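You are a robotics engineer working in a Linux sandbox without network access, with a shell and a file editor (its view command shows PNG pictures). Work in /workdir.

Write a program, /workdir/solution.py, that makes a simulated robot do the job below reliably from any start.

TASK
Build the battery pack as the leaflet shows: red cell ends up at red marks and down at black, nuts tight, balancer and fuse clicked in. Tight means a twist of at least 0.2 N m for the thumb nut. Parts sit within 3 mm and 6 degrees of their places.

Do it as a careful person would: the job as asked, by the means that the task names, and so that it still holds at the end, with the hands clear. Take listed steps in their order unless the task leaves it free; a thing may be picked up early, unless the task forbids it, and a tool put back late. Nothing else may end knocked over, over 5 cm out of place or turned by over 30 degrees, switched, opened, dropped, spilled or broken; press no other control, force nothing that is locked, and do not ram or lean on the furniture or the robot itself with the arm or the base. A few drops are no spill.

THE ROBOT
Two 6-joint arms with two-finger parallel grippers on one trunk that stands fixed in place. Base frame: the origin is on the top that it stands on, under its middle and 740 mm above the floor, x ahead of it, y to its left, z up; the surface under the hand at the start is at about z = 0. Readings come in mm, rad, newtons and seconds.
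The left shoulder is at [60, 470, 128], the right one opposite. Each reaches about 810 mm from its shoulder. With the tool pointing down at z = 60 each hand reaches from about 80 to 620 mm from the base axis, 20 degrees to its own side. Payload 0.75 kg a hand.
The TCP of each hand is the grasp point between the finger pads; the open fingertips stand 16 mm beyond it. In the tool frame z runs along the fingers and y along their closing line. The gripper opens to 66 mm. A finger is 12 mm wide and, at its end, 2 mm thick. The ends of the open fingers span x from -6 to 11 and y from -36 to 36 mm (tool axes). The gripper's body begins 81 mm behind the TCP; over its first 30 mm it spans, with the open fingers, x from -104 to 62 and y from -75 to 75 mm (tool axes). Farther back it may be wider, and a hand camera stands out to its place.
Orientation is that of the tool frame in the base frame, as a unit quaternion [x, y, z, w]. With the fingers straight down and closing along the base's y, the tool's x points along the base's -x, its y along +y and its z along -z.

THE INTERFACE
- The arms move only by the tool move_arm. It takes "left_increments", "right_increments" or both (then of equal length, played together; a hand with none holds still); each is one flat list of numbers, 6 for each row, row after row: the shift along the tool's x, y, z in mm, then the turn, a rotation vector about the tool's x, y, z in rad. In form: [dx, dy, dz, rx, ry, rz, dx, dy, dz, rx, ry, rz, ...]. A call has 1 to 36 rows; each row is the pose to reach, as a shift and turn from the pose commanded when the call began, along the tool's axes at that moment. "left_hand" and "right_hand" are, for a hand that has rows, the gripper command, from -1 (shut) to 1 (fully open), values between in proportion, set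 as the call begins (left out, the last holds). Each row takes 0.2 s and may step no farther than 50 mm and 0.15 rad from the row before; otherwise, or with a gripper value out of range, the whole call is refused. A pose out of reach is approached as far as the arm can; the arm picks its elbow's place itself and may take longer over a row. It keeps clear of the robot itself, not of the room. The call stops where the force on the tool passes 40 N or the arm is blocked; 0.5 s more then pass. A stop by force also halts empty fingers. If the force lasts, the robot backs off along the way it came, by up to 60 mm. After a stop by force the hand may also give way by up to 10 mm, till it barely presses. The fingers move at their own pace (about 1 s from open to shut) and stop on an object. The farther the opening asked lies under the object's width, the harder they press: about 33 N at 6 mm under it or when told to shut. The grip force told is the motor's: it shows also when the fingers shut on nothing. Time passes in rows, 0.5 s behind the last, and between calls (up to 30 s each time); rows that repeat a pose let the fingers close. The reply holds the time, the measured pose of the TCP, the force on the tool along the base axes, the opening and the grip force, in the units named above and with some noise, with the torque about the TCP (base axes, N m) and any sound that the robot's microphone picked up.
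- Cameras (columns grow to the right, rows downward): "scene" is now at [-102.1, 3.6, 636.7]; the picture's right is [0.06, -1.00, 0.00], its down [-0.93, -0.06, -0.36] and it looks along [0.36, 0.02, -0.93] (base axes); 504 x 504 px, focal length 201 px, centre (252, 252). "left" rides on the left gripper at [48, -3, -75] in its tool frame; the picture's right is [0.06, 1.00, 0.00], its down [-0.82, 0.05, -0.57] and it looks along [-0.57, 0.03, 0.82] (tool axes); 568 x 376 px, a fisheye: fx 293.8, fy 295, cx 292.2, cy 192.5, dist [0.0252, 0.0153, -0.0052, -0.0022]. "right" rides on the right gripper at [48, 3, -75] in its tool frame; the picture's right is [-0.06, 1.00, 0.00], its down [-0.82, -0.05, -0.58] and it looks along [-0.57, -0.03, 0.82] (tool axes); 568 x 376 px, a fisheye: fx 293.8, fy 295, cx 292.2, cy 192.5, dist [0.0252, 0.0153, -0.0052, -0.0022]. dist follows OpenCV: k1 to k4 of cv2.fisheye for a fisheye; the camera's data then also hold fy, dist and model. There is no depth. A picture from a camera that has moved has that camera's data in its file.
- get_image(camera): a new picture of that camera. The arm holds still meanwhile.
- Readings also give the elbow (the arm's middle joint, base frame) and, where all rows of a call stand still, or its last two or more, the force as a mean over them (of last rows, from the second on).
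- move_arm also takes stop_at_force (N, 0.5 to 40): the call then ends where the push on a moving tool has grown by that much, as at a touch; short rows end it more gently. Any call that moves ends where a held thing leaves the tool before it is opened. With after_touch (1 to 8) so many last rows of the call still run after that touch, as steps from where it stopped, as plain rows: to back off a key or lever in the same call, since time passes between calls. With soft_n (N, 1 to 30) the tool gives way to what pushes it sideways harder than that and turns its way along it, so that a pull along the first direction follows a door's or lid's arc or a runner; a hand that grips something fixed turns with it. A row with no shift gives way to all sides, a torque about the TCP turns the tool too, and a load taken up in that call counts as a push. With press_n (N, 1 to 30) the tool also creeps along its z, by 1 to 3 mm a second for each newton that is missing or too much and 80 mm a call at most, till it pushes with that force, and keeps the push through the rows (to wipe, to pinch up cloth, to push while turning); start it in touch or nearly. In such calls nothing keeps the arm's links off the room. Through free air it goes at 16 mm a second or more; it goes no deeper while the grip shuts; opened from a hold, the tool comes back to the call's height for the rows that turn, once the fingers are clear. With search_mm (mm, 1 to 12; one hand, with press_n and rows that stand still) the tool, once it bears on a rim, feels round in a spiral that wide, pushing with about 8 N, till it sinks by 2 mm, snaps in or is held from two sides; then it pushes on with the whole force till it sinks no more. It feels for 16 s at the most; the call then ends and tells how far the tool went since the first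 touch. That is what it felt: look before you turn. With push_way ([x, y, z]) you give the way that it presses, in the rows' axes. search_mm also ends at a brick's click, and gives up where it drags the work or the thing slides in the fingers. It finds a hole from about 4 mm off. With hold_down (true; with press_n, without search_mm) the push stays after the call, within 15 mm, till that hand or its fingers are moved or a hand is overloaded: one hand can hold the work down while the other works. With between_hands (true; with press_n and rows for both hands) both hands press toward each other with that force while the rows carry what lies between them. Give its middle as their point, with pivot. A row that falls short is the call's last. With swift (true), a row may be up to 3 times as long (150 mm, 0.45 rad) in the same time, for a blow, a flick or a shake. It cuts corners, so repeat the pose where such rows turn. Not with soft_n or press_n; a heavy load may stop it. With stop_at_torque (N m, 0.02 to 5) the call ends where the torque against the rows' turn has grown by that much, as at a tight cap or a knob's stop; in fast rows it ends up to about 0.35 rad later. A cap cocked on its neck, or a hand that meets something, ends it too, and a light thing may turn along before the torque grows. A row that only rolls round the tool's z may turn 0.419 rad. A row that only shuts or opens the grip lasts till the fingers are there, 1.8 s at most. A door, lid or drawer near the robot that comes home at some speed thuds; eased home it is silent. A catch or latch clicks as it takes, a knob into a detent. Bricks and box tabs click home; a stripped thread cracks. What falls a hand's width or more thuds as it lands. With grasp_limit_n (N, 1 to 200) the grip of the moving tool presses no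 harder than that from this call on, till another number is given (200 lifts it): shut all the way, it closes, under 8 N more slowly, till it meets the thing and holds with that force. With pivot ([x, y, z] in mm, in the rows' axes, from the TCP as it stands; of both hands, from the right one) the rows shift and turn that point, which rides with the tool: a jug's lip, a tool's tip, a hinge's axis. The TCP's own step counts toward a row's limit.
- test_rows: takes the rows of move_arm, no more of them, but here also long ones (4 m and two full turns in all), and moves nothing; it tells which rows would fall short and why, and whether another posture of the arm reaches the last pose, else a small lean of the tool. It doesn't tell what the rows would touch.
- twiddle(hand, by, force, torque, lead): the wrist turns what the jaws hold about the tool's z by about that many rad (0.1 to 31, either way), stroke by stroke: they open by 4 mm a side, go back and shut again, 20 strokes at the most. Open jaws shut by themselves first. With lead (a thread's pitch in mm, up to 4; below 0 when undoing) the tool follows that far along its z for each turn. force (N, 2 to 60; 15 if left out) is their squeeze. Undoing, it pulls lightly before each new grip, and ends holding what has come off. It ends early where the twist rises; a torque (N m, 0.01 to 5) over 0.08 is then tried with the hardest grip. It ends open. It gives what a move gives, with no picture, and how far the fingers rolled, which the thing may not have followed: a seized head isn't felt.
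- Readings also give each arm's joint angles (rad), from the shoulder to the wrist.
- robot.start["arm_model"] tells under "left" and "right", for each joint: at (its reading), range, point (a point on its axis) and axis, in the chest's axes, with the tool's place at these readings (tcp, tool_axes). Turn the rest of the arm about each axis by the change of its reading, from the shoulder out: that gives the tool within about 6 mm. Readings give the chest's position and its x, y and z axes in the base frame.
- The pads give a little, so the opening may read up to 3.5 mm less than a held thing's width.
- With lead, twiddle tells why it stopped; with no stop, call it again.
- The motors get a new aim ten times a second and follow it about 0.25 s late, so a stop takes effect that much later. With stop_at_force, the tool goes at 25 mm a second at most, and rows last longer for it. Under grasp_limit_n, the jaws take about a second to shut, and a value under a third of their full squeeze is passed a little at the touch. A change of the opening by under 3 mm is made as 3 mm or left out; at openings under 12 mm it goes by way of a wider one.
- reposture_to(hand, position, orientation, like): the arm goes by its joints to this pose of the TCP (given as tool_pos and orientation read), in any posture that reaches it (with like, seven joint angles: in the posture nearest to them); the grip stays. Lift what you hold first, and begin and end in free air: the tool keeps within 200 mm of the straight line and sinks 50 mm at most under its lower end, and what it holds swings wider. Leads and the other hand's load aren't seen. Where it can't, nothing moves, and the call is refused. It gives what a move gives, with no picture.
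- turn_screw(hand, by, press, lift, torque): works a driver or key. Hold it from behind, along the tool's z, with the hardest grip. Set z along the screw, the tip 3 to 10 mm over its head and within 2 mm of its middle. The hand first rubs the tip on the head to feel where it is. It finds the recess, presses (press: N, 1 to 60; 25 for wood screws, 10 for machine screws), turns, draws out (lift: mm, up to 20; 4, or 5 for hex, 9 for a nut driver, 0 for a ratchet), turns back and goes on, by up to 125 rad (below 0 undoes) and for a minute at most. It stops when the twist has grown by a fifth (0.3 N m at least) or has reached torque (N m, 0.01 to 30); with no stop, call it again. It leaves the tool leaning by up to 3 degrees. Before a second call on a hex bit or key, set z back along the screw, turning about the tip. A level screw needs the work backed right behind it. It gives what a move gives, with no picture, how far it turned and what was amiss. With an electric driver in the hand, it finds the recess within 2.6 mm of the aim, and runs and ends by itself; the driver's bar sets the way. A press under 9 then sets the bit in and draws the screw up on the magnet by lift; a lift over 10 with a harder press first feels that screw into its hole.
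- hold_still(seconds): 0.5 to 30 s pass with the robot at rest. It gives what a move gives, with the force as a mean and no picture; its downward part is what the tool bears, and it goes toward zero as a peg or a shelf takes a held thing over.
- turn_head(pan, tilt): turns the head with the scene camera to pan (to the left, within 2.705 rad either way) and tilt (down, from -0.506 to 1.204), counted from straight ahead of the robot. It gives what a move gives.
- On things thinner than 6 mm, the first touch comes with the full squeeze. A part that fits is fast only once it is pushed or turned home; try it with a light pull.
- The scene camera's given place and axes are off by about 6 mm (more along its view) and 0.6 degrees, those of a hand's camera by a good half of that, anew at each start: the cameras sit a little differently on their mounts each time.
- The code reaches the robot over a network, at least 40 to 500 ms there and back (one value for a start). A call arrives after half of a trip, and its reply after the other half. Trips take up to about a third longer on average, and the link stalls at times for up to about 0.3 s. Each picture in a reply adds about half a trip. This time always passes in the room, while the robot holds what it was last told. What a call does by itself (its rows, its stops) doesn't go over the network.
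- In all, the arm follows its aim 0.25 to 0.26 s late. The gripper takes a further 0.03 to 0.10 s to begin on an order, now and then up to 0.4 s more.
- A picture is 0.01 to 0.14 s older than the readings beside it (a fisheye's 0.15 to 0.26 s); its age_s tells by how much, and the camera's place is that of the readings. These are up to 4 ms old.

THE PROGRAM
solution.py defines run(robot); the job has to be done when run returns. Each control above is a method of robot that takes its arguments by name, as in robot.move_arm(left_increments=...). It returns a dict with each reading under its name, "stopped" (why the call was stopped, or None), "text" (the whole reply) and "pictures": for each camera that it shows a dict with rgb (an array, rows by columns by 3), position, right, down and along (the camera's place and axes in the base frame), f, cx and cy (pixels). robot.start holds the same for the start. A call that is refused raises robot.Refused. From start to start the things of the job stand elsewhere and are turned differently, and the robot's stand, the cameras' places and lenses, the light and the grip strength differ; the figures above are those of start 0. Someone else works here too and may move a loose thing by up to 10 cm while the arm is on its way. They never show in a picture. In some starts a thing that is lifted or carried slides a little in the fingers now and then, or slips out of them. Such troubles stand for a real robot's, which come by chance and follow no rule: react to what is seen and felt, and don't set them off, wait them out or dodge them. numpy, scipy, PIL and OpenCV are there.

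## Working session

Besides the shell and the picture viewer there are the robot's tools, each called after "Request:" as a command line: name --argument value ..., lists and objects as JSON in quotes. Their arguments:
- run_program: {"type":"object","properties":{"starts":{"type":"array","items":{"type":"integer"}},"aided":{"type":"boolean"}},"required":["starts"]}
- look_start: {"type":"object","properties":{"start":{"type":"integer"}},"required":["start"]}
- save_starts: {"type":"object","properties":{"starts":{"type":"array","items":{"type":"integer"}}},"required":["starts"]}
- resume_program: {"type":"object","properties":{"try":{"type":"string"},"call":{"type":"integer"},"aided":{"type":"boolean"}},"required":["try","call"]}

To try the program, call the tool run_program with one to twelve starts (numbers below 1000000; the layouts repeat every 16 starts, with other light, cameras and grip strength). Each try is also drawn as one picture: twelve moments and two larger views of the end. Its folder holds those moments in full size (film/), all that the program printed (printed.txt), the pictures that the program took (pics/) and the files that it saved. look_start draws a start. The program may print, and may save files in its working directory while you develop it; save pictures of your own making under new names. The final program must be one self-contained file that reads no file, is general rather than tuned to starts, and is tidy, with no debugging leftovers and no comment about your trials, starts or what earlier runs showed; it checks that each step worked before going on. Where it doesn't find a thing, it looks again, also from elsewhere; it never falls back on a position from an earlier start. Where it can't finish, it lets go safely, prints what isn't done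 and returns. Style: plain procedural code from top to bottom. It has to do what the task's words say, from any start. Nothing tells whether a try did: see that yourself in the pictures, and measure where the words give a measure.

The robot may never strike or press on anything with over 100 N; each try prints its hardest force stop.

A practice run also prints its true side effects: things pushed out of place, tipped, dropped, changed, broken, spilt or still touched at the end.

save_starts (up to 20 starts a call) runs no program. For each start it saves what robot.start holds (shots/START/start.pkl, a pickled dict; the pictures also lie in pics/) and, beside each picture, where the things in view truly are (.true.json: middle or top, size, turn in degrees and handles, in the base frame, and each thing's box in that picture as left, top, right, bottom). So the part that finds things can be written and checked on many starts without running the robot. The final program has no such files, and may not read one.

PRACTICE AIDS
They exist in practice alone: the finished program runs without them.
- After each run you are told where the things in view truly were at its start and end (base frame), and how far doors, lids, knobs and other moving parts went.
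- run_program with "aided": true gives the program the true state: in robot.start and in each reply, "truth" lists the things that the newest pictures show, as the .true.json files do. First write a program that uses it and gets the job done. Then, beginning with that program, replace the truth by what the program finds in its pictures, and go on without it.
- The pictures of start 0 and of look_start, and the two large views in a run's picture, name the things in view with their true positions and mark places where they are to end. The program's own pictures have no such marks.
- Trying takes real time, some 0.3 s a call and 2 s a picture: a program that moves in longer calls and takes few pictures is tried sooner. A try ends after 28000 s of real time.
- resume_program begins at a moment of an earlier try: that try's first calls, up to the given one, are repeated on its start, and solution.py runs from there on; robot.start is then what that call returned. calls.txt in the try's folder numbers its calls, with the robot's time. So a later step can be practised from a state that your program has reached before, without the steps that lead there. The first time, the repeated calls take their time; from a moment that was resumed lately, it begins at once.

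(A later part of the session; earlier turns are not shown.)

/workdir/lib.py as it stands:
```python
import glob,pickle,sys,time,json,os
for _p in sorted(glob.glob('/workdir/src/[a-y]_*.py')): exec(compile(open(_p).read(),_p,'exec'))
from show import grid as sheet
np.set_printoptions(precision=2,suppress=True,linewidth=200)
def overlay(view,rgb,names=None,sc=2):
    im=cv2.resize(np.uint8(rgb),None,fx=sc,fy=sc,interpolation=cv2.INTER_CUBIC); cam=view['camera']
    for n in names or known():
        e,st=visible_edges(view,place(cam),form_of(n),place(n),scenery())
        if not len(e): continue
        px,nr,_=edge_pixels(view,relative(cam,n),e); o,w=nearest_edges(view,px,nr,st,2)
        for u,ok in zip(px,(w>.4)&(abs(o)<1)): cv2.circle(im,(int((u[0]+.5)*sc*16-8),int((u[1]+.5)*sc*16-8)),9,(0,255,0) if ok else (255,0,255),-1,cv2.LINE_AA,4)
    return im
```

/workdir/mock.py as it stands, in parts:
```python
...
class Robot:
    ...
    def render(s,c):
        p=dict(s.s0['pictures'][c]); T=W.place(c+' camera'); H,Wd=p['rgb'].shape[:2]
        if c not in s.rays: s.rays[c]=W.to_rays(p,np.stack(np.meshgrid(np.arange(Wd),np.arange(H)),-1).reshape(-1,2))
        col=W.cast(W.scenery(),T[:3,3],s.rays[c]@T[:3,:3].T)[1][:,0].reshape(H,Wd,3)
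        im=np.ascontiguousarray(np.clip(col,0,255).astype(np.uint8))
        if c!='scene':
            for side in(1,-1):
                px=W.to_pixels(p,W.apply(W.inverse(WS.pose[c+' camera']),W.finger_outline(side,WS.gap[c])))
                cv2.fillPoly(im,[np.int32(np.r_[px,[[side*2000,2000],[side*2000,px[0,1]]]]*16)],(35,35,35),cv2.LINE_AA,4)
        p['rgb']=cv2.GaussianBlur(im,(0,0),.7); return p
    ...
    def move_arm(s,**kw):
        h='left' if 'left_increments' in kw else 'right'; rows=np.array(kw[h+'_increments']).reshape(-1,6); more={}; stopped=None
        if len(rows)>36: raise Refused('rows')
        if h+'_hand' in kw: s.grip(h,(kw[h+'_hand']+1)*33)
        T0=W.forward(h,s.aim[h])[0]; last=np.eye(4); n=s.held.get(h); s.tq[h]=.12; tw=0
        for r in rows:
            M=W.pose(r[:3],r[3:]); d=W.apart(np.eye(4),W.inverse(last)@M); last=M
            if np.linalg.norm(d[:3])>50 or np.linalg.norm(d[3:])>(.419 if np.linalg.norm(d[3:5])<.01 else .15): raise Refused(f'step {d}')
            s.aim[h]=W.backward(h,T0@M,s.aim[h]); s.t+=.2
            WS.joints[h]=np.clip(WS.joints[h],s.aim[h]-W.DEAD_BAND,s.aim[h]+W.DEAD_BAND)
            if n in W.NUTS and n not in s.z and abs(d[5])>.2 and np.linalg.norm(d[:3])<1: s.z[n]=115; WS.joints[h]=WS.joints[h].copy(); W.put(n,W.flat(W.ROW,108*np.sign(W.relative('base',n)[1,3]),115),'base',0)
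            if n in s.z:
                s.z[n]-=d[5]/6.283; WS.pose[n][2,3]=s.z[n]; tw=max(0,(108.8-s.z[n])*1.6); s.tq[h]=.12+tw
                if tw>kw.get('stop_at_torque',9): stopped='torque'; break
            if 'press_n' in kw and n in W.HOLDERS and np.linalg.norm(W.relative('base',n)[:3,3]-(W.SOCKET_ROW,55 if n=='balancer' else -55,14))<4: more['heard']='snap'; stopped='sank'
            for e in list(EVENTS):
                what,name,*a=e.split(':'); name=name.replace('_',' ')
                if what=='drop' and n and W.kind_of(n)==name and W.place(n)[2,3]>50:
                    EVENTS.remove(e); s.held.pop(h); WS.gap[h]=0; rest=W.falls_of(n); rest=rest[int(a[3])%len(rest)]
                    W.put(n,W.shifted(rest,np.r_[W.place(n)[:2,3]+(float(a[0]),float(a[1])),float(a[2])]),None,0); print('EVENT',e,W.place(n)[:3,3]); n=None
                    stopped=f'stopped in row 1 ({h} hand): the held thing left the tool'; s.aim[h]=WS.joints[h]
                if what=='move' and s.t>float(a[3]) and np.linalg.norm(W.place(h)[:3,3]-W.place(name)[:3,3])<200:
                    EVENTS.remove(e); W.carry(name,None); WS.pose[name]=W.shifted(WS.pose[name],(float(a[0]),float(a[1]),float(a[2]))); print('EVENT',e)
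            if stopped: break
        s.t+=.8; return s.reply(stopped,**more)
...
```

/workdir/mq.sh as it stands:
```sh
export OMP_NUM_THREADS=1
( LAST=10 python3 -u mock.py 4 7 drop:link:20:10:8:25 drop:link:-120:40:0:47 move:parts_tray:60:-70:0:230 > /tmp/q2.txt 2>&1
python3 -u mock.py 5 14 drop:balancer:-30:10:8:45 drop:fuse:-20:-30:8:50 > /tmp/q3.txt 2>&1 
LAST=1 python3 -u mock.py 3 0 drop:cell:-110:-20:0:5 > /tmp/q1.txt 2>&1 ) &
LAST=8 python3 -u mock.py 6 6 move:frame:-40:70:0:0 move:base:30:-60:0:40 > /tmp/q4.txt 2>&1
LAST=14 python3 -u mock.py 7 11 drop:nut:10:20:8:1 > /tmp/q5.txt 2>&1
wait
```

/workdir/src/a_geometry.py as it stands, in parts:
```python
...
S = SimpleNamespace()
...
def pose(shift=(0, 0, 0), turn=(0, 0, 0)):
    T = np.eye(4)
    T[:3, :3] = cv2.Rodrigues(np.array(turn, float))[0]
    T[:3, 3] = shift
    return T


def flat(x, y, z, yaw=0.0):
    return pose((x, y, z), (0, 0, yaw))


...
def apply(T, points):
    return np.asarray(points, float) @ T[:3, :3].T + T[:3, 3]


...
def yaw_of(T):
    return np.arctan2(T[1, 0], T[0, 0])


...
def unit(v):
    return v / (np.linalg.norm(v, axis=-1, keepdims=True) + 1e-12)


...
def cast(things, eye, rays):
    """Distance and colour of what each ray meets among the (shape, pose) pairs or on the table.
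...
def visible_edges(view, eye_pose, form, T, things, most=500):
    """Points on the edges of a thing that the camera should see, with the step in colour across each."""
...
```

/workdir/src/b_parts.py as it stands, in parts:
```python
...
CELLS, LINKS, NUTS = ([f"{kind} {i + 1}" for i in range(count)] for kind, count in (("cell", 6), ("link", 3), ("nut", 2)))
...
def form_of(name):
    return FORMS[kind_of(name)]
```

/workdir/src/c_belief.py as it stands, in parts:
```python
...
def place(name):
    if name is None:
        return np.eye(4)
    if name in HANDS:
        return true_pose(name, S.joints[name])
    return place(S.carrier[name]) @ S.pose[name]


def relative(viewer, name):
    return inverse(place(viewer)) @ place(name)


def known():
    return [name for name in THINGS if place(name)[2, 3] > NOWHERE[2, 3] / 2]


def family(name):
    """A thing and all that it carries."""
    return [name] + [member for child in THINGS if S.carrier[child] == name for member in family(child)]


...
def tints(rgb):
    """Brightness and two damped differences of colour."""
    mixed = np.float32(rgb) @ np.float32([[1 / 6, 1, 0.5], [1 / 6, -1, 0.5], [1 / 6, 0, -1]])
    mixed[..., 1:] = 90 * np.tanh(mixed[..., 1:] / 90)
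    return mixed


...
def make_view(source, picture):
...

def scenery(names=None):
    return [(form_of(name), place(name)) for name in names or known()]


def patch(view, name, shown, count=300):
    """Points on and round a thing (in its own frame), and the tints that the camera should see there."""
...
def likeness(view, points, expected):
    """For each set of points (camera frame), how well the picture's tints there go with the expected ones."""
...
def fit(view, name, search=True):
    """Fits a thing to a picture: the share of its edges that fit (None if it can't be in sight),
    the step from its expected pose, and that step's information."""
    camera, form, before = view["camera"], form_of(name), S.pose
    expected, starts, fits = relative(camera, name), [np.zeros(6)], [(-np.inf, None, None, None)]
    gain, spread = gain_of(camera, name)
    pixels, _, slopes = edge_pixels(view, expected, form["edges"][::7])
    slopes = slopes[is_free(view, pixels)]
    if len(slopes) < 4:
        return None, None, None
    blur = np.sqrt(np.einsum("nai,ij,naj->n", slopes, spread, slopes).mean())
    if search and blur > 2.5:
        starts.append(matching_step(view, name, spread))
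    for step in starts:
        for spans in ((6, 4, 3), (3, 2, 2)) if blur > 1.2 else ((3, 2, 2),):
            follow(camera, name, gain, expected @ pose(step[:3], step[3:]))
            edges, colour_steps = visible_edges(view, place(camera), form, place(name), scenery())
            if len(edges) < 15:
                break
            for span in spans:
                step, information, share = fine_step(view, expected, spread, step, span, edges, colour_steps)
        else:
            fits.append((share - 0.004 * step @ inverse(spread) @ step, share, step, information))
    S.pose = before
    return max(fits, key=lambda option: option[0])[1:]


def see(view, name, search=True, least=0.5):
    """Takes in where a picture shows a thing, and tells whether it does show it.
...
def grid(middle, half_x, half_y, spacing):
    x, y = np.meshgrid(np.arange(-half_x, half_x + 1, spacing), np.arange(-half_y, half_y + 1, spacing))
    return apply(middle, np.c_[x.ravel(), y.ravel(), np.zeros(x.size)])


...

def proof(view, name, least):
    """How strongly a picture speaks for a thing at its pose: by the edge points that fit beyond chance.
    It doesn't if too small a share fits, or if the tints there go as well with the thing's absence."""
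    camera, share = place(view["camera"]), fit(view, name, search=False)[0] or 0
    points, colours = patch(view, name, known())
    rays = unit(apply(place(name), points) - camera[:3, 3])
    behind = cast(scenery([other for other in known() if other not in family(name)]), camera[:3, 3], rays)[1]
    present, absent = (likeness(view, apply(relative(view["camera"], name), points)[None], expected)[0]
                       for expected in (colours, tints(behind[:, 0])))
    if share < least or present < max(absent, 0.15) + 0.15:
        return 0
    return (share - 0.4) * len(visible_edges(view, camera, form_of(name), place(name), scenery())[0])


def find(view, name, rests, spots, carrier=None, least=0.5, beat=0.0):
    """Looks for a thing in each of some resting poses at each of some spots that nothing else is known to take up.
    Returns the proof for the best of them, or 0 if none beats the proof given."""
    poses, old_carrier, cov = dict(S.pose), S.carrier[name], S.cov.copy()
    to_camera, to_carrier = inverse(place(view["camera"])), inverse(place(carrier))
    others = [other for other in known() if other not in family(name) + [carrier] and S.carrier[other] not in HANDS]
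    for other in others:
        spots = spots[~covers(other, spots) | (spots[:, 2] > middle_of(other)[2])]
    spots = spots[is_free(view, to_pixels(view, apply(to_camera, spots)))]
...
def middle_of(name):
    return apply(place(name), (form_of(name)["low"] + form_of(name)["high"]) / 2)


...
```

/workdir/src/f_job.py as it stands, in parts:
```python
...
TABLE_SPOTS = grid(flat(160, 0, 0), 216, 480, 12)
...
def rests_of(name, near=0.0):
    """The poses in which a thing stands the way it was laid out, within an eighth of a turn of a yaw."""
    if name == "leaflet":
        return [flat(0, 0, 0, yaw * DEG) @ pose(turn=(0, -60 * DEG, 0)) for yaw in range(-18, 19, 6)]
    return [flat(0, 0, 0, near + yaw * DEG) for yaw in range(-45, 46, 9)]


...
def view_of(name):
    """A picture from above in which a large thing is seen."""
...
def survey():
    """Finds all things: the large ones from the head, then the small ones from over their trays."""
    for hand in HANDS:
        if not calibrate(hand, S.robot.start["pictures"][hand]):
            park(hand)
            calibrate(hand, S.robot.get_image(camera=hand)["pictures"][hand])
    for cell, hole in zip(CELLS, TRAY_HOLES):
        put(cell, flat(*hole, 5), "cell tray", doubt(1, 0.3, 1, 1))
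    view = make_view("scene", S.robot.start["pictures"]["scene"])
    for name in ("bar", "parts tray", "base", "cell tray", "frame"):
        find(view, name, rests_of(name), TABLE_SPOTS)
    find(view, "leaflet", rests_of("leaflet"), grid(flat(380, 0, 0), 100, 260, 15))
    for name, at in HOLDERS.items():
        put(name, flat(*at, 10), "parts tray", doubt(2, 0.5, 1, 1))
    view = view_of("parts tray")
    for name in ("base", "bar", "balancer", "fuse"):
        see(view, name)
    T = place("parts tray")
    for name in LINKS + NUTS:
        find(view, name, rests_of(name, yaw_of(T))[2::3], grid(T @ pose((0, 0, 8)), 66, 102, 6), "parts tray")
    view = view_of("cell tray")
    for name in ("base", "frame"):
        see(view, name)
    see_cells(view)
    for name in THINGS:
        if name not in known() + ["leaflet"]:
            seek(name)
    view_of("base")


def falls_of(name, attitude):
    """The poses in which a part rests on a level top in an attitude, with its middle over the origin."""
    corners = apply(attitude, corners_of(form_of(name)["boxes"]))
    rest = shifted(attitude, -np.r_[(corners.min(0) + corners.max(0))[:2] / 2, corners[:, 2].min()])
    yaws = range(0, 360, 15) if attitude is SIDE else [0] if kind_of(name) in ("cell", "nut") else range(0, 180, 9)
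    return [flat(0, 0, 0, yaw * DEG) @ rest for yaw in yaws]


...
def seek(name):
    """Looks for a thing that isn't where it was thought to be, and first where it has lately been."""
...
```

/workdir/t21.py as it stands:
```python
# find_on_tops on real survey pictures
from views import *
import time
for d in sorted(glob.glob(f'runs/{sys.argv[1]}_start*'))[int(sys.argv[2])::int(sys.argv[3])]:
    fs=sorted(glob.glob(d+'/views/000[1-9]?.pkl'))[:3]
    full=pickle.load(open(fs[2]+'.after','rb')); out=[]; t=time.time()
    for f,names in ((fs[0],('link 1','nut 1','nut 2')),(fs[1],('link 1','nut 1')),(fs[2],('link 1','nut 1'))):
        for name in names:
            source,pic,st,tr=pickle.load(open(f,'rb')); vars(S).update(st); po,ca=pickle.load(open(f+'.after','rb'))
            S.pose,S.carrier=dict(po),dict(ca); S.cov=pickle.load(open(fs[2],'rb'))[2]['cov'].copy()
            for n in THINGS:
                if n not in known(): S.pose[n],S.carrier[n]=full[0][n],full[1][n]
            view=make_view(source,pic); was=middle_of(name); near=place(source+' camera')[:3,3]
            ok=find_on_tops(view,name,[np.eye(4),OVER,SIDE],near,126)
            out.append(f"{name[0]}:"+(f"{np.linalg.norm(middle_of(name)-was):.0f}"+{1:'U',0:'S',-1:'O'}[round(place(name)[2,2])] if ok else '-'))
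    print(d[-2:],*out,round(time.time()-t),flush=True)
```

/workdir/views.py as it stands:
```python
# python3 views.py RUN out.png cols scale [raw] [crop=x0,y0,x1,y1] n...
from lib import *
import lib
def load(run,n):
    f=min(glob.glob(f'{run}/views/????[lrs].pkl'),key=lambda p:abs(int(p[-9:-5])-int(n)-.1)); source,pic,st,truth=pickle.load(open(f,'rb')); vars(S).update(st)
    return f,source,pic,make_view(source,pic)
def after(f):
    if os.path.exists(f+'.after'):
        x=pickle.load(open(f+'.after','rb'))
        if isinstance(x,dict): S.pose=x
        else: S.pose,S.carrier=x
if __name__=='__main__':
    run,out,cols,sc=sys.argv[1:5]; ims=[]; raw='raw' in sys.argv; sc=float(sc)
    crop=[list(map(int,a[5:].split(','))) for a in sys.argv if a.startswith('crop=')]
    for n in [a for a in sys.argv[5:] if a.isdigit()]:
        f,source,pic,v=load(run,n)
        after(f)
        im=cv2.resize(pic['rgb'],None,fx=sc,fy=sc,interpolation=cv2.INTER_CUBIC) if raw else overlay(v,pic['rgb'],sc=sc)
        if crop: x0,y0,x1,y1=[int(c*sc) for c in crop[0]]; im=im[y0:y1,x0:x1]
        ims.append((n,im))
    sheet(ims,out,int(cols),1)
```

View /workdir/v/a.png

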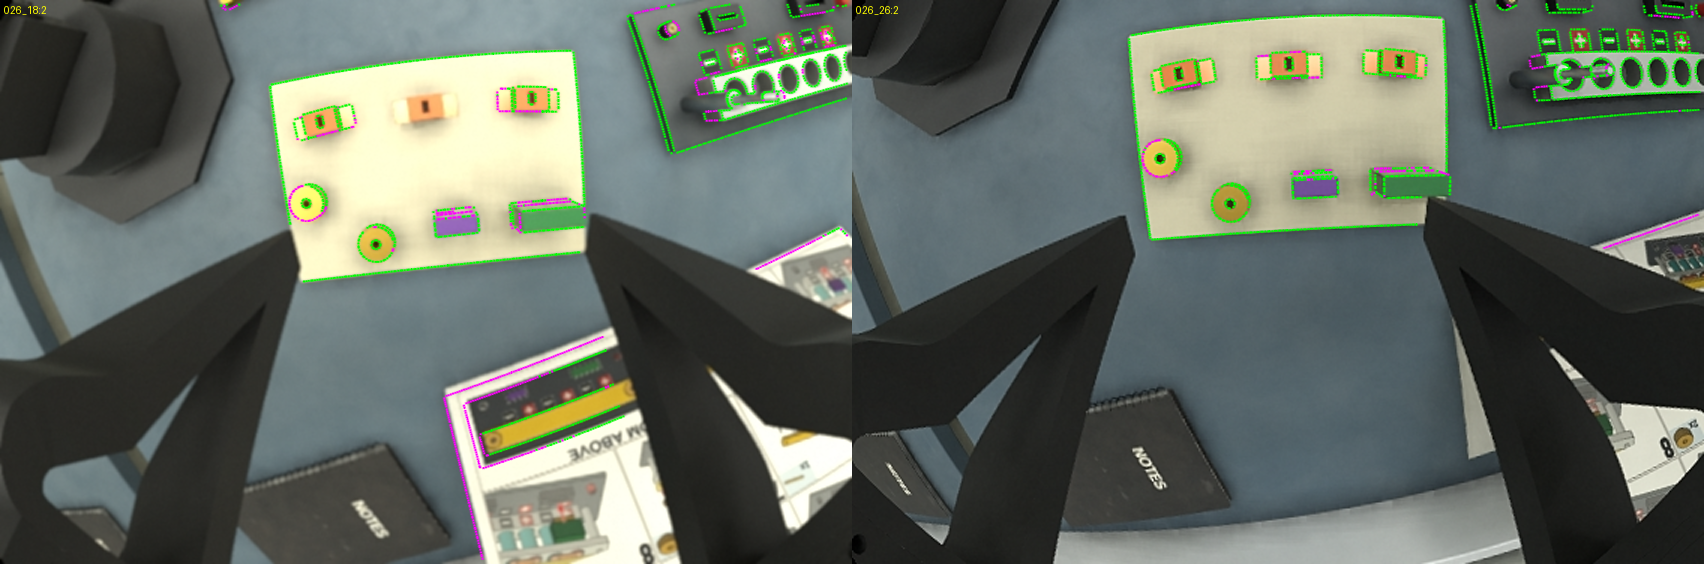

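```bash
cd /workdir; python3 - <<'E'
p='src/f_job.py'; s=open(p).read()
old=s[s.index('    T = place("parts tray")\n'):s.index('    view = view_of("cell tray")')]
new='''    for name in LINKS + NUTS:
        T = place("parts tray")
        if not find(view, name, rests_of(name, yaw_of(T))[2::3], grid(T @ pose((0, 0, 8)), 66, 102, 6), "parts tray"):
            seek(name)
            view = view_of("parts tray")
'''
s=s.replace(old,new); open(p,'w').write(s)
E
cat > t23.py <<'E'
# survey finds on recorded pictures
from views import *
import time
g=find.__globals__; _proof=g['proof']; _like=g['likeness']; L=[]
def like(view,p,e):
    r=_like(view,p,e)
    if len(r)==1: L.append(round(float(r[0]),2))
    return r
_fit=g['fit']
def fit2(*a,**k):
    r=_fit(*a,**k); L.append(round(float(r[0] or 0),2)); return r
P=[]
def pr(view,name,least):
    L.clear(); r=_proof(view,name,least); P.append((round(r),*L)); return r
g.update(proof=pr,likeness=like,fit=fit2)
for d in sorted(glob.glob(f'runs/{sys.argv[1]}_start*'))[int(sys.argv[2])::int(sys.argv[3])]:
    fs=sorted(glob.glob(d+'/views/000[1-9]?.pkl'))[:3]; out=[]; t=time.time()
    full=pickle.load(open(fs[2]+'.after','rb'))
    f=d+'/views/0000s.pkl'; source,pic,st,tr=pickle.load(open(f,'rb')); vars(S).update(st); view=make_view(source,pic)
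    for name in ("bar", "parts tray", "base", "cell tray", "frame","leaflet"):
        P.clear(); find(view,name,rests_of(name),TABLE_SPOTS if name!='leaflet' else grid(flat(380, 0, 0), 100, 260, 15))
        P.sort(reverse=True); out.append(f"{name} {np.linalg.norm((place(name)-full[0][name])[:3,3]):.0f} {P[0]} {[p[0] for p in P[1:] if p[0]]}")
    print(d[-2:],*out,round(time.time()-t),flush=True); out=[]
    f=fs[0]; source,pic,st,tr=pickle.load(open(f,'rb')); vars(S).update(st); view=make_view(source,pic)
    for name in ("parts tray","base", "bar", "balancer", "fuse"): see(view,name)
    for name in LINKS+NUTS:
        T = place("parts tray"); P.clear()
        find(view, name, rests_of(name, yaw_of(T))[2::3], grid(T @ pose((0, 0, 8)), 66, 102, 6), "parts tray")
        P.sort(reverse=True); out.append(f"{name} {S.pose[name][:2,3].round().astype(int).tolist()} {P[0]}")
    print('  ',*out,round(time.time()-t),flush=True)
E
export OMP_NUM_THREADS=1; (timeout 560 python3 t23.py 026 0 2 > /tmp/a.txt 2>&1 & timeout 560 python3 t23.py 026 1 2 > /tmp/b.txt 2>&1; wait); cat /tmp/a.txt /tmp/b.txt
```

```text
16 bar 5006 (0, 0.99, 0.74, 0.74) [] parts tray 5010 (0, 0.99, 0.61, 0.61) [] base 5005 (0, 0.93, 0.59, 0.59) [] cell tray 5017 (0, 0.86, 0.6, 0.6) [] frame 5004 (0, 0.99, 0.67, 0.67) [] leaflet 5012 (0, 0.86, 0.58, 0.58) [] 19
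   link 1 [-40, 0] (60, 0.88, 0.58, -0.0) link 2 [-40, -72] (58, 0.88, 0.68, 0.13) link 3 [-40, 72] (54, 0.86, 0.64, -0.0) nut 1 [50, -45] (42, 0.97, 0.68, 0.0) nut 2 [15, -90] (15, 0.6, 0.67, 0.49) 27
18 bar 5005 (0, 1.0, 0.76, 0.76) [] parts tray 5011 (0, 0.85, 0.53, 0.53) [] base 5006 (0, 0.89, 0.65, 0.65) [] cell tray 5013 (0, 0.97, 0.65, 0.65) [] frame 5005 (0, 1.0, 0.69, 0.69) [] leaflet 5017 (0, 0.79, 0.52, 0.52) [] 19
   link 1 [-39, -72] (60, 0.97, 0.64, -0.0) link 2 [-40, 72] (57, 0.88, 0.69, 0.0) link 3 [-40, 0] (47, 0.83, 0.53, -0.0) nut 1 [50, -45] (43, 0.96, 0.71, 0.24) nut 2 [0, 0] (0, 0.59, 0.52, 0.51) 29
20 bar 5006 (0, 0.96, 0.74, 0.74) [] parts tray 5010 (0, 0.94, 0.63, 0.63) [] base 5004 (0, 0.9, 0.58, 0.58) [] cell tray 5012 (0, 0.9, 0.62, 0.62) [] frame 5005 (0, 0.99, 0.66, 0.66) [] leaflet 5013 (0, 0.83, 0.53, 0.53) [] 18
   link 1 [-40, 0] (74, 0.98, 0.63, -0.0) link 2 [-40, -72] (71, 0.99, 0.65, 0.0) link 3 [-40, 73] (70, 0.94, 0.51, 0.0) nut 1 [50, -45] (43, 0.96, 0.76, 0.55) nut 2 [16, -90] (44, 0.96, 0.74, 0.58) 28
22 bar 5006 (0, 1.0, 0.73, 0.73) [] parts tray 5008 (0, 0.97, 0.61, 0.61) [] base 5006 (0, 0.92, 0.58, 0.58) [] cell tray 5017 (0, 0.83, 0.47, 0.47) [] frame 5005 (0, 1.0, 0.67, 0.67) [] leaflet 5015 (0, 0.76, 0.48, 0.48) [] 16
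   link 1 [-40, -72] (70, 0.99, 0.67, 0.0) link 2 [-40, 0] (69, 0.95, 0.58, 0.0) link 3 [-40, 72] (63, 0.94, 0.63, -0.0) nut 1 [50, -45] (35, 0.9, 0.69, 0.17) nut 2 [16, -90] (28, 0.78, 0.68, 0.39) 24
24 bar 5005 (0, 0.99, 0.77, 0.77) [] parts tray 5015 (0, 0.99, 0.59, 0.59) [] base 5006 (0, 0.92, 0.6, 0.6) [] cell tray 5009 (0, 0.84, 0.48, 0.48) [] frame 5005 (0, 1.0, 0.62, 0.62) [] leaflet 5017 (0, 0.75, 0.51, 0.51) [] 16
   link 1 [-40, 0] (74, 1.0, 0.69, 0.0) link 2 [-40, 73] (67, 0.96, 0.69, 0.0) link 3 [-40, -72] (67, 0.95, 0.7, 0.0) nut 1 [51, -45] (45, 0.99, 0.73, 0.16) nut 2 [16, -90] (24, 0.71, 0.65, 0.4) 24
26 bar 5004 (0, 0.96, 0.71, 0.71) [] parts tray 5011 (0, 0.95, 0.58, 0.58) [] base 5006 (0, 0.87, 0.58, 0.58) [] cell tray 5015 (0, 0.8, 0.58, 0.58) [] frame 5004 (0, 0.99, 0.59, 0.59) [] leaflet 5015 (0, 0.8, 0.47, 0.47) [] 17
   link 1 [-40, 73] (65, 0.95, 0.71, -0.0) link 2 [-40, -72] (62, 0.94, 0.72, -0.0) link 3 [-40, 0] (66, 0.94, 0.68, -0.0) nut 1 [51, -45] (43, 0.97, 0.72, 0.26) nut 2 [16, -90] (16, 0.6, 0.68, 0.51) 28
17 bar 5003 (0, 0.96, 0.73, 0.73) [] parts tray 5009 (0, 0.95, 0.64, 0.64) [] base 5007 (0, 0.82, 0.66, 0.66) [] cell tray 5018 (0, 0.84, 0.49, 0.49) [] frame 5006 (0, 1.0, 0.67, 0.67) [] leaflet 5016 (0, 0.75, 0.48, 0.48) [] 17
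   link 1 [-40, -72] (71, 1.0, 0.7, 0.0) link 2 [-40, 72] (72, 0.93, 0.46, 0.0) link 3 [-40, 0] (59, 0.91, 0.53, 0.0) nut 1 [50, -45] (38, 0.93, 0.72, 0.24) nut 2 [15, -90] (38, 0.91, 0.71, 0.5) 26
19 bar 5004 (0, 1.0, 0.76, 0.76) [] parts tray 5011 (0, 0.92, 0.62, 0.62) [] base 5005 (0, 0.89, 0.59, 0.59) [] cell tray 5018 (0, 0.94, 0.52, 0.52) [] frame 5005 (0, 0.99, 0.6, 0.6) [] leaflet 5015 (0, 0.73, 0.44, 0.44) [] 19
   link 1 [-39, 0] (71, 0.97, 0.66, 0.0) link 2 [-40, 72] (71, 1.0, 0.64, 0.0) link 3 [-39, -72] (69, 0.97, 0.63, -0.0) nut 1 [50, -45] (34, 0.86, 0.67, -0.0) nut 2 [15, -90] (32, 0.83, 0.7, 0.49) 28
21 bar 5005 (0, 1.0, 0.77, 0.77) [] parts tray 5013 (0, 0.97, 0.56, 0.56) [] base 5005 (0, 0.93, 0.65, 0.65) [] cell tray 5010 (0, 0.85, 0.57, 0.57) [] frame 5003 (0, 1.0, 0.67, 0.67) [] leaflet 5015 (0, 0.77, 0.48, 0.48) [] 16
   link 1 [-40, -72] (68, 0.96, 0.66, 0.0) link 2 [-40, 0] (56, 0.86, 0.56, -0.0) link 3 [-40, 72] (52, 0.85, 0.63, -0.0) nut 1 [50, -45] (34, 0.88, 0.77, 0.25) nut 2 [16, -90] (27, 0.75, 0.69, 0.54) 26
23 bar 5005 (0, 0.97, 0.71, 0.71) [] parts tray 5010 (0, 0.95, 0.59, 0.59) [] base 5005 (0, 0.86, 0.62, 0.62) [] cell tray 5017 (0, 0.99, 0.49, 0.49) [] frame 5004 (0, 1.0, 0.69, 0.69) [] leaflet 5015 (0, 0.75, 0.48, 0.48) [] 16
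   link 1 [-40, 73] (64, 0.95, 0.63, -0.0) link 2 [-40, 0] (70, 0.96, 0.57, -0.0) link 3 [-40, -72] (63, 0.93, 0.65, 0.0) nut 1 [51, -45] (44, 1.0, 0.74, 0.25) nut 2 [0, 0] (0, 0.6, 0.62, 0.49) 24
25 bar 5006 (0, 0.95, 0.74, 0.74) [] parts tray 5014 (0, 0.89, 0.62, 0.62) [] base 5005 (0, 0.83, 0.55, 0.55) [] cell tray 5010 (0, 0.84, 0.55, 0.55) [] frame 5003 (0, 1.0, 0.65, 0.65) [] leaflet 5015 (0, 0.74, 0.47, 0.47) [] 16
   link 1 [-40, 0] (72, 0.99, 0.69, 0.0) link 2 [-40, -72] (69, 0.99, 0.68, 0.0) link 3 [-40, 73] (68, 0.99, 0.72, 0.0) nut 1 [50, -45] (34, 0.88, 0.72, 0.22) nut 2 [15, -90] (32, 0.96, 0.71, 0.32) 24
27 bar 5004 (0, 0.99, 0.75, 0.75) [] parts tray 5016 (0, 0.95, 0.58, 0.58) [] base 5004 (0, 0.94, 0.61, 0.61) [] cell tray 5014 (0, 0.89, 0.57, 0.57) [] frame 5009 (0, 1.0, 0.67, 0.67) [] leaflet 5015 (0, 0.76, 0.46, 0.46) [] 16
   link 1 [-40, -72] (71, 0.99, 0.69, 0.0) link 2 [-40, 0] (56, 0.91, 0.58, -0.0) link 3 [-40, 73] (51, 0.89, 0.63, 0.0) nut 1 [15, -90] (41, 0.95, 0.73, 0.44) nut 2 [50, -45] (39, 0.93, 0.74, 0.15) 26
```

```bash
cd /workdir; python3 - <<'E'
p='src/c_belief.py'; s=open(p).read()
s=s.replace('''def scenery(names=None):
    return [(form_of(name), place(name)) for name in names or known()]''','''def scenery(names):
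    return [(form_of(name), place(name)) for name in names]''')
s=s.replace("scenery())","scenery(known()))")
a=s.index('def proof('); b=s.index('def find(')
s=s[:a]+'''def proof(view, name, least):
    """How strongly a picture speaks for a thing at its pose: by the edge points that fit beyond chance.
    It doesn't if too small a share fits, or if it lacks the tints that the thing adds to what lies behind it."""
    camera, share = place(view["camera"]), fit(view, name, search=False)[0] or 0
    points, colours = patch(view, name, known())
    rays = unit(apply(place(name), points) - camera[:3, 3])
    behind = tints(cast(scenery([other for other in known() if other not in family(name)]), camera[:3, 3], rays)[1][:, 0])
    behind -= behind.mean(0)
    added = colours - behind * (colours * behind).sum() / ((behind ** 2).sum() + 1)
    if share < least or likeness(view, apply(relative(view["camera"], name), points)[None], added)[0] < 0.25:
        return 0
    return (share - 0.4) * len(visible_edges(view, camera, form_of(name), place(name), scenery(known()))[0])


'''+s[b:]
open(p,'w').write(s)
for f in ('mock.py','lib.py'):
    s=open(f).read(); s=s.replace('W.scenery()','W.scenery(W.known())').replace('scenery()','scenery(known())'); open(f,'w').write(s)
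s=open('t21.py').read()
s=s.replace("import time\n","""import time
g=find.__globals__; _proof=g['proof']; _like=g['likeness']; L=[]; P=[]
def like(view,p,e):
    r=_like(view,p,e)
    if len(r)==1: L.append(round(float(r[0]),2))
    return r
def pr(view,name,least):
    L.clear(); r=_proof(view,name,least)
    if L and np.linalg.norm(middle_of(name)-was)>12: P.append(L[0])
    return r
g.update(proof=pr,likeness=like)
""").replace("round(time.time()-t),flush","sorted(P)[-8:],P.clear() or '',round(time.time()-t),flush")
open('t21.py','w').write(s)
E
grep -n "scenery(" src/*.py | grep -v "scenery(known\|def "
export OMP_NUM_THREADS=1; (timeout 560 python3 t23.py 026 0 1 > /tmp/a.txt 2>&1 & timeout 560 python3 t21.py 026 0 2 > /tmp/b.txt 2>&1; wait); cat /tmp/a.txt /tmp/b.txt
```

```text
src/c_belief.py:156:    edges = np.vstack([apply(T, member["edges"][:, :3]) for member, T in scenery(family(name))])
src/c_belief.py:159:    depth, colour = cast(scenery(shown), eye, rays)
src/c_belief.py:293:    behind = tints(cast(scenery([other for other in known() if other not in family(name)]), camera[:3, 3], rays)[1][:, 0])
16 bar 8 (66, 0.99, 0.74) [66, 66, 65, 65] parts tray 8 (97, 1.0, 0.58) [97, 97] base 3 (265, 0.92, 0.57) [263, 261] cell tray 4 (65, 0.86, 0.53) [64, 59, 56] frame 4 (118, 1.0, 0.62) [116, 116, 116] leaflet 3 (213, 0.86, 0.59) [213, 212, 210, 208] 27
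   link 1 [-40, 0] (60, 0.88, 0.58) link 2 [-40, -72] (58, 0.88, 0.68) link 3 [-40, 72] (54, 0.86, 0.64) nut 1 [50, -45] (42, 0.97, 0.68) nut 2 [15, -90] (15, 0.6, 0.53) 41
17 bar 2 (72, 0.96, 0.68) [71, 71, 71, 71] parts tray 6 (99, 0.95, 0.61) [99, 98] base 7 (240, 0.81, 0.6) [237, 237, 236] cell tray 6 (71, 0.84, 0.46) [] frame 7 (125, 1.0, 0.67) [125, 125, 124, 49] leaflet 7 (180, 0.76, 0.48) [179, 177, 177, 176] 24
   link 1 [-40, -72] (71, 1.0, 0.7) link 2 [-40, 72] (72, 0.93, 0.46) link 3 [-40, 0] (59, 0.91, 0.53) nut 1 [50, -45] (38, 0.93, 0.7) nut 2 [15, -90] (38, 0.91, 0.61) 36
18 bar 3 (82, 1.0, 0.76) [82, 82, 82, 82] parts tray 11 (97, 0.88, 0.55) [91] base 11 (365, 0.9, 0.64) [364, 363, 361] cell tray 12 (116, 0.97, 0.58) [115, 115, 37, 36] frame 12 (154, 1.0, 0.7) [153, 151, 151] leaflet 10 (240, 0.79, 0.46) [238, 237, 237, 237] 24
   link 1 [-39, -72] (60, 0.97, 0.64) link 2 [-40, 72] (57, 0.88, 0.69) link 3 [-40, 0] (47, 0.83, 0.53) nut 1 [50, -45] (43, 0.96, 0.68) nut 2 [15, -90] (14, 0.59, 0.39) 35
19 bar 5 (72, 1.0, 0.76) [72, 72, 72, 72] parts tray 4 (83, 0.92, 0.58) [82, 82, 71] base 6 (269, 0.89, 0.63) [269, 267, 266, 266] cell tray 7 (81, 0.93, 0.54) [21, 19, 18] frame 5 (116, 0.99, 0.62) [116, 115, 113] leaflet 2 (158, 0.74, 0.46) [158, 158, 155, 153] 23
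   link 1 [-39, 0] (71, 0.97, 0.66) link 2 [-40, 72] (71, 1.0, 0.64) link 3 [-39, -72] (69, 0.97, 0.63) nut 1 [50, -45] (34, 0.86, 0.67) nut 2 [15, -90] (32, 0.83, 0.58) 35
20 bar 9 (63, 0.96, 0.74) [63, 63, 63, 63] parts tray 13 (84, 0.93, 0.61) [83, 82, 82, 82] base 6 (251, 0.88, 0.62) [247, 244] cell tray 1 (81, 0.9, 0.53) [81, 80, 80] frame 4 (113, 1.0, 0.67) [113, 112] leaflet 2 (199, 0.83, 0.52) [197, 197, 196, 196] 21
   link 1 [-40, 0] (74, 0.98, 0.63) link 2 [-40, -72] (71, 0.99, 0.65) link 3 [-40, 73] (70, 0.94, 0.51) nut 1 [50, -45] (43, 0.96, 0.71) nut 2 [16, -90] (44, 0.96, 0.57) 33
21 bar 17 (81, 1.0, 0.77) [81, 81, 77, 77] parts tray 4 (98, 0.96, 0.5) [] base 6 (329, 0.93, 0.65) [328, 327, 326, 321] cell tray 6 (90, 0.85, 0.57) [90, 87] frame 6 (140, 1.0, 0.65) [139, 139, 139, 25] leaflet 7 (196, 0.77, 0.49) [196, 194, 193, 190] 22
   link 1 [-40, -72] (68, 0.96, 0.66) link 2 [-40, 0] (56, 0.86, 0.56) link 3 [-40, 72] (52, 0.85, 0.63) nut 1 [50, -45] (34, 0.88, 0.74) nut 2 [16, -90] (27, 0.75, 0.56) 30
22 bar 3 (64, 1.0, 0.73) [64, 64, 64, 64] parts tray 1 (88, 0.96, 0.57) [] base 4 (246, 0.91, 0.6) [245, 245, 245, 237] cell tray 7 (62, 0.82, 0.48) [14] frame 6 (114, 1.0, 0.65) [112] leaflet 2 (159, 0.76, 0.49) [158, 158, 157] 15
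   link 1 [-40, -72] (70, 0.99, 0.67) link 2 [-40, 0] (69, 0.95, 0.58) link 3 [-40, 72] (63, 0.94, 0.63) nut 1 [50, -45] (35, 0.9, 0.68) nut 2 [16, -90] (28, 0.78, 0.6) 23
23 bar 9 (66, 0.97, 0.7) [66, 66, 66, 65] parts tray 12 (90, 0.95, 0.58) [89, 88] base 11 (241, 0.86, 0.59) [241, 241, 239, 236] cell tray 10 (89, 0.99, 0.55) [88, 17] frame 9 (121, 1.0, 0.66) [121, 121, 119] leaflet 4 (201, 0.79, 0.39) [198, 198, 198, 197] 18
   link 1 [-40, 73] (64, 0.95, 0.63) link 2 [-40, 0] (70, 0.96, 0.57) link 3 [-40, -72] (63, 0.93, 0.65) nut 1 [51, -45] (44, 1.0, 0.71) nut 2 [15, -90] (15, 0.6, 0.49) 27
24 bar 13 (74, 0.99, 0.75) [73, 73, 73, 73] parts tray 15 (92, 0.96, 0.52) [91] base 12 (285, 0.92, 0.58) [282, 282, 281, 281] cell tray 12 (79, 0.84, 0.51) [79, 79] frame 11 (124, 1.0, 0.6) [123, 123, 122, 21] leaflet 11 (166, 0.75, 0.56) [166, 165, 165, 164] 19
   link 1 [-40, 0] (74, 1.0, 0.69) link 2 [-40, 73] (67, 0.96, 0.69) link 3 [-40, -72] (67, 0.95, 0.7) nut 1 [51, -45] (45, 0.99, 0.72) nut 2 [16, -90] (24, 0.71, 0.57) 27
25 bar 6 (58, 0.95, 0.72) [58, 52, 50, 49] parts tray 1 (94, 0.91, 0.58) [92, 90, 89] base 2 (297, 0.83, 0.64) [292, 291, 291, 282] cell tray 4 (90, 0.85, 0.6) [88, 87] frame 3 (143, 0.99, 0.67) [143, 142, 142, 58] leaflet 3 (176, 0.73, 0.45) [173, 173, 172] 19
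   link 1 [-40, 0] (72, 0.99, 0.69) link 2 [-40, -72] (69, 0.99, 0.68) link 3 [-40, 73] (68, 0.99, 0.72) nut 1 [50, -45] (34, 0.88, 0.7) nut 2 [15, -90] (32, 0.96, 0.66) 30
26 bar 7 (60, 0.96, 0.71) [60, 59, 59, 59] parts tray 12 (82, 0.95, 0.57) [] base 10 (221, 0.85, 0.6) [219, 218, 211] cell tray 11 (63, 0.82, 0.5) [61, 59, 59] frame 9 (109, 1.0, 0.61) [109, 109, 109, 47] leaflet 5 (183, 0.82, 0.46) [181, 180, 180, 180] 24
   link 1 [-40, 73] (65, 0.95, 0.71) link 2 [-40, -72] (62, 0.94, 0.72) link 3 [-40, 0] (66, 0.94, 0.68) nut 1 [51, -45] (43, 0.97, 0.69) nut 2 [16, -90] (16, 0.6, 0.53) 36
27 bar 3 (84, 0.99, 0.74) [84, 84, 83, 82] parts tray 4 (118, 0.94, 0.45) [103, 102, 99] base 4 (389, 0.93, 0.63) [388, 386, 385] cell tray 7 (97, 0.89, 0.57) [97, 96, 95, 23] frame 5 (134, 1.0, 0.66) [133, 133, 133] leaflet 7 (201, 0.76, 0.54) [201, 200, 200, 199] 25
   link 1 [-40, -72] (71, 0.99, 0.69) link 2 [-40, 0] (56, 0.91, 0.58) link 3 [-40, 73] (51, 0.89, 0.63) nut 1 [15, -90] (41, 0.95, 0.67) nut 2 [50, -45] (39, 0.93, 0.73) 34
16 l:4U n:1U n:2U l:- n:- l:- n:- [0.11, 0.16, 0.21, 0.22, 0.24, 0.24, 0.25, 0.36]  110
18 l:0U n:0U n:0U l:- n:- l:0U n:1U [0.56, 0.57, 0.58, 0.61, 0.61, 0.66, 0.69, 0.7]  100
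20 l:1U n:0U n:0U l:- n:- l:- n:- [-0.03, -0.02, -0.02, -0.0, 0.01, 0.01, 0.03, 0.11]  73
22 l:1U n:0U n:1U l:565S n:- l:- n:- [-0.04, -0.03, 0.01, 0.02, 0.05, 0.05, 0.34, 0.39]  98
24 l:5U n:5U n:3U l:- n:- l:- n:- [0.09, 0.1, 0.11, 0.13, 0.19, 0.2, 0.21, 0.22]  89
```

```bash
cd /workdir; timeout 575 bash mq.sh; for i in 1 2 3 4 5; do echo q$i; grep -E '^(---|Setback|Stopped|Traceback|EVENT|The pack|Not seen|\w*Error)' /tmp/q$i.txt | tr '\n' ';' | cut -c1-900; echo; tail -1 /tmp/q$i.txt | cut -c1-600; done
```

```text
q1
--- 0 cell;Traceback (most recent call last):;TypeError: falls_of() missing 1 required positional argument: 'attitude';

{'frame': [-130.0, 108.0, 0.0], 'bar': [-117.0, -316.0, 0.0], 'balancer': [105.0, -258.0, 10.0], 'fuse': [131.0, -316.0, 10.0], 'cell 1': [61.0, 268.0, 5.0], 'cell 2': [6.0, 321.0, 75.0], 'cell 3': [6.0, 217.0, 63.0], 'cell 4': [60.0, 216.0, 75.0], 'cell 5': [6.0, 269.0, 5.0], 'cell 6': [61.0, 321.0, 5.0], 'link 1': [34.0, -293.0, 8.0], 'link 2': [63.0, -359.0, 8.0], 'link 3': [92.0, -425.0, 8.0], 'nut 1': [163.0, -363.0, 8.0], 'nut 2': [150.0, -419.0, 8.0]}
q2
--- 0 link;Traceback (most recent call last):;TypeError: falls_of() missing 1 required positional argument: 'attitude';

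{'frame': [22.0, 0.0, 72.0], 'bar': [-142.0, -271.0, 0.0], 'balancer': [50.0, -194.0, 10.0], 'fuse': [80.0, -249.0, 10.0], 'cell 1': [22.0, -45.0, 15.0], 'cell 2': [22.0, -15.0, 85.0], 'cell 3': [22.0, 75.0, 15.0], 'cell 4': [22.0, 45.0, 85.0], 'cell 5': [22.0, 15.0, 15.0], 'cell 6': [22.0, -75.0, 85.0], 'link 1': [-18.0, -235.0, 65.0], 'link 2': [17.0, -299.0, 8.0], 'link 3': [51.0, -361.0, 8.0], 'nut 1': [117.0, -295.0, 8.0], 'nut 2': [108.0, -350.0, 8.0]}
q3
--- 0 balancer;Traceback (most recent call last):;TypeError: falls_of() missing 1 required positional argument: 'attitude';

{'frame': [22.0, 0.0, 72.0], 'bar': [22.0, 0.0, 99.0], 'balancer': [66.0, -208.0, 67.0], 'fuse': [64.0, -271.0, 10.0], 'cell 1': [22.0, 15.0, 15.0], 'cell 2': [22.0, -15.0, 85.0], 'cell 3': [22.0, 75.0, 15.0], 'cell 4': [22.0, 45.0, 85.0], 'cell 5': [22.0, -45.0, 15.0], 'cell 6': [22.0, -75.0, 85.0], 'link 1': [22.0, 60.0, 85.0], 'link 2': [22.0, 0.0, 85.0], 'link 3': [22.0, -60.0, 85.0], 'nut 1': [22.0, 108.0, 109.0], 'nut 2': [22.0, -108.0, 109.0]}
q4
--- 0 frame;EVENT move:frame:-40:70:0:0;EVENT move:base:30:-60:0:40;--- 1 link;Setback: the base can't be made out;Setback: the base can't be made out;Setback: the base can't be made out;Setback: the base can't be made out;Setback: the base can't be made out;Traceback (most recent call last):;KeyError: 'bar';

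{'frame': [-11.0, 59.0, 70.0], 'bar': [-155.0, -280.0, 0.0], 'balancer': [5.0, -172.0, 10.0], 'fuse': [18.0, -233.0, 10.0], 'cell 1': [22.0, 15.0, 15.0], 'cell 2': [22.0, -15.0, 85.0], 'cell 3': [22.0, 75.0, 15.0], 'cell 4': [22.0, 45.0, 85.0], 'cell 5': [22.0, -45.0, 15.0], 'cell 6': [22.0, -75.0, 85.0], 'link 1': [-11.0, 119.0, 82.0], 'link 2': [-57.0, -261.0, 8.0], 'link 3': [-43.0, -332.0, 8.0], 'nut 1': [40.0, -287.0, 8.0], 'nut 2': [15.0, -339.0, 8.0]}
q5
--- 0 nut;Traceback (most recent call last):;TypeError: falls_of() missing 1 required positional argument: 'attitude';

{'frame': [22.0, 0.0, 72.0], 'bar': [22.0, 0.0, 99.0], 'balancer': [-20.0, -228.0, 10.0], 'fuse': [-43.0, -286.0, 10.0], 'cell 1': [22.0, -45.0, 15.0], 'cell 2': [22.0, -15.0, 85.0], 'cell 3': [22.0, 75.0, 15.0], 'cell 4': [22.0, 45.0, 85.0], 'cell 5': [22.0, 15.0, 15.0], 'cell 6': [22.0, -75.0, 85.0], 'link 1': [22.0, 60.0, 85.0], 'link 2': [22.0, 0.0, 85.0], 'link 3': [22.0, -60.0, 85.0], 'nut 1': [-56.0, -342.0, 65.0], 'nut 2': [-104.0, -372.0, 8.0]}
```

```bash
cd /workdir; python3 - <<'E'
s=open('mock.py').read()
s=s.replace("rest=W.falls_of(n);","rest=sum([W.falls_of(n,A) for A in (np.eye(4),W.OVER,W.SIDE)],[]);")
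s=s.replace("np.linalg.norm(W.place(h)[:3,3]-W.place(name)[:3,3])<200:","W.place(h)[2,3]>150 and np.linalg.norm((W.place(h)[:3,3]-W.place(name)[:3,3])[:2])<200:")
open('mock.py','w').write(s)
E
sed -i 's/move:base:30:-60:0:40/move:base:30:-60:0:20/' mq.sh
(bash mq.sh &) ; sleep 560; for i in 1 2 3 4 5; do echo q$i; grep -E '^(---|Setback|Stopped|Traceback|EVENT|The pack|Not seen|\w*Error)' /tmp/q$i.txt | tr '\n' ';' | cut -c1-900; echo; tail -1 /tmp/q$i.txt | cut -c1-600; done; pgrep -f mock.py
```

```text
q1
--- 0 cell;Traceback (most recent call last):;TypeError: falls_of() missing 1 required positional argument: 'attitude';

{'frame': [-130.0, 108.0, 0.0], 'bar': [-117.0, -316.0, 0.0], 'balancer': [105.0, -258.0, 10.0], 'fuse': [131.0, -316.0, 10.0], 'cell 1': [61.0, 268.0, 5.0], 'cell 2': [6.0, 321.0, 75.0], 'cell 3': [6.0, 217.0, 63.0], 'cell 4': [60.0, 216.0, 75.0], 'cell 5': [6.0, 269.0, 5.0], 'cell 6': [61.0, 321.0, 5.0], 'link 1': [34.0, -293.0, 8.0], 'link 2': [63.0, -359.0, 8.0], 'link 3': [92.0, -425.0, 8.0], 'nut 1': [163.0, -363.0, 8.0], 'nut 2': [150.0, -419.0, 8.0]}
q2
--- 0 link;EVENT drop:link:20:10:8:25 [ 143.2 -204.    22.1];Setback: the link 1 slipped out;EVENT drop:link:-120:40:0:47 [  25.3 -171.3    7.9];Setback: the link 1 slipped out;Setback: no grip gets the link 1 to its place;Setback: no grip gets the link 1 to its place;Setback: no grip gets the link 1 to its place;Setback: no grip gets the link 1 to its place;Setback: no grip gets the link 1 to its place;Setback: no grip gets the link 1 to its place;Stopped: no grip gets the link 1 to its place. Not done: link, link, link;

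{'frame': [22.0, 0.0, 72.0], 'bar': [-142.0, -271.0, 0.0], 'balancer': [50.0, -194.0, 10.0], 'fuse': [80.0, -249.0, 10.0], 'cell 1': [22.0, -45.0, 15.0], 'cell 2': [22.0, -15.0, 85.0], 'cell 3': [22.0, 75.0, 15.0], 'cell 4': [22.0, 45.0, 85.0], 'cell 5': [22.0, 15.0, 15.0], 'cell 6': [22.0, -75.0, 85.0], 'link 1': [-121.0, -206.0, 8.0], 'link 2': [17.0, -299.0, 8.0], 'link 3': [51.0, -361.0, 8.0], 'nut 1': [117.0, -295.0, 8.0], 'nut 2': [108.0, -350.0, 8.0]}
q3
--- 0 balancer;EVENT drop:balancer:-30:10:8:45 [ 258.  -190.8   14.8];Setback: the balancer slipped out;Setback: no grip gets the balancer to its place;Setback: no grip gets the balancer to its place;Setback: no grip gets the balancer to its place;Setback: no grip gets the balancer to its place;Setback: no grip gets the balancer to its place;Setback: no grip gets the balancer to its place;

   <38> FIND balancer 0 [ 257.9 -190.6   14.1] (2.6s)
q4
--- 0 frame;EVENT move:frame:-40:70:0:0;EVENT move:base:30:-60:0:20;Setback: the pack isn't where it was;Setback: the pack isn't where it was;--- 1 link;Traceback (most recent call last):;KeyError: 'bar';

{'frame': [22.0, -0.0, 72.0], 'bar': [-155.0, -280.0, 0.0], 'balancer': [5.0, -172.0, 10.0], 'fuse': [18.0, -233.0, 10.0], 'cell 1': [22.0, 15.0, 15.0], 'cell 2': [22.0, -15.0, 85.0], 'cell 3': [22.0, 75.0, 15.0], 'cell 4': [22.0, 45.0, 85.0], 'cell 5': [22.0, -45.0, 15.0], 'cell 6': [22.0, -75.0, 85.0], 'link 1': [22.0, 60.0, 85.0], 'link 2': [-57.0, -261.0, 8.0], 'link 3': [-43.0, -332.0, 8.0], 'nut 1': [40.0, -287.0, 8.0], 'nut 2': [15.0, -339.0, 8.0]}
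q5
--- 0 nut;EVENT drop:nut:10:20:8:1 [ 247.9 -278.7   22.1];Setback: the nut 1 slipped out;--- 1 nut;--- 2 tight nuts;Traceback (most recent call last):;KeyError: 'balancer';

{'frame': [22.0, 0.0, 72.0], 'bar': [22.0, 0.0, 99.0], 'balancer': [-20.0, -228.0, 10.0], 'fuse': [-43.0, -286.0, 10.0], 'cell 1': [22.0, -45.0, 15.0], 'cell 2': [22.0, -15.0, 85.0], 'cell 3': [22.0, 75.0, 15.0], 'cell 4': [22.0, 45.0, 85.0], 'cell 5': [22.0, 15.0, 15.0], 'cell 6': [22.0, -75.0, 85.0], 'link 1': [22.0, 60.0, 85.0], 'link 2': [22.0, 0.0, 85.0], 'link 3': [22.0, -60.0, 85.0], 'nut 1': [22.0, 108.0, 109.0], 'nut 2': [22.0, -108.0, 109.0]}
8504
```

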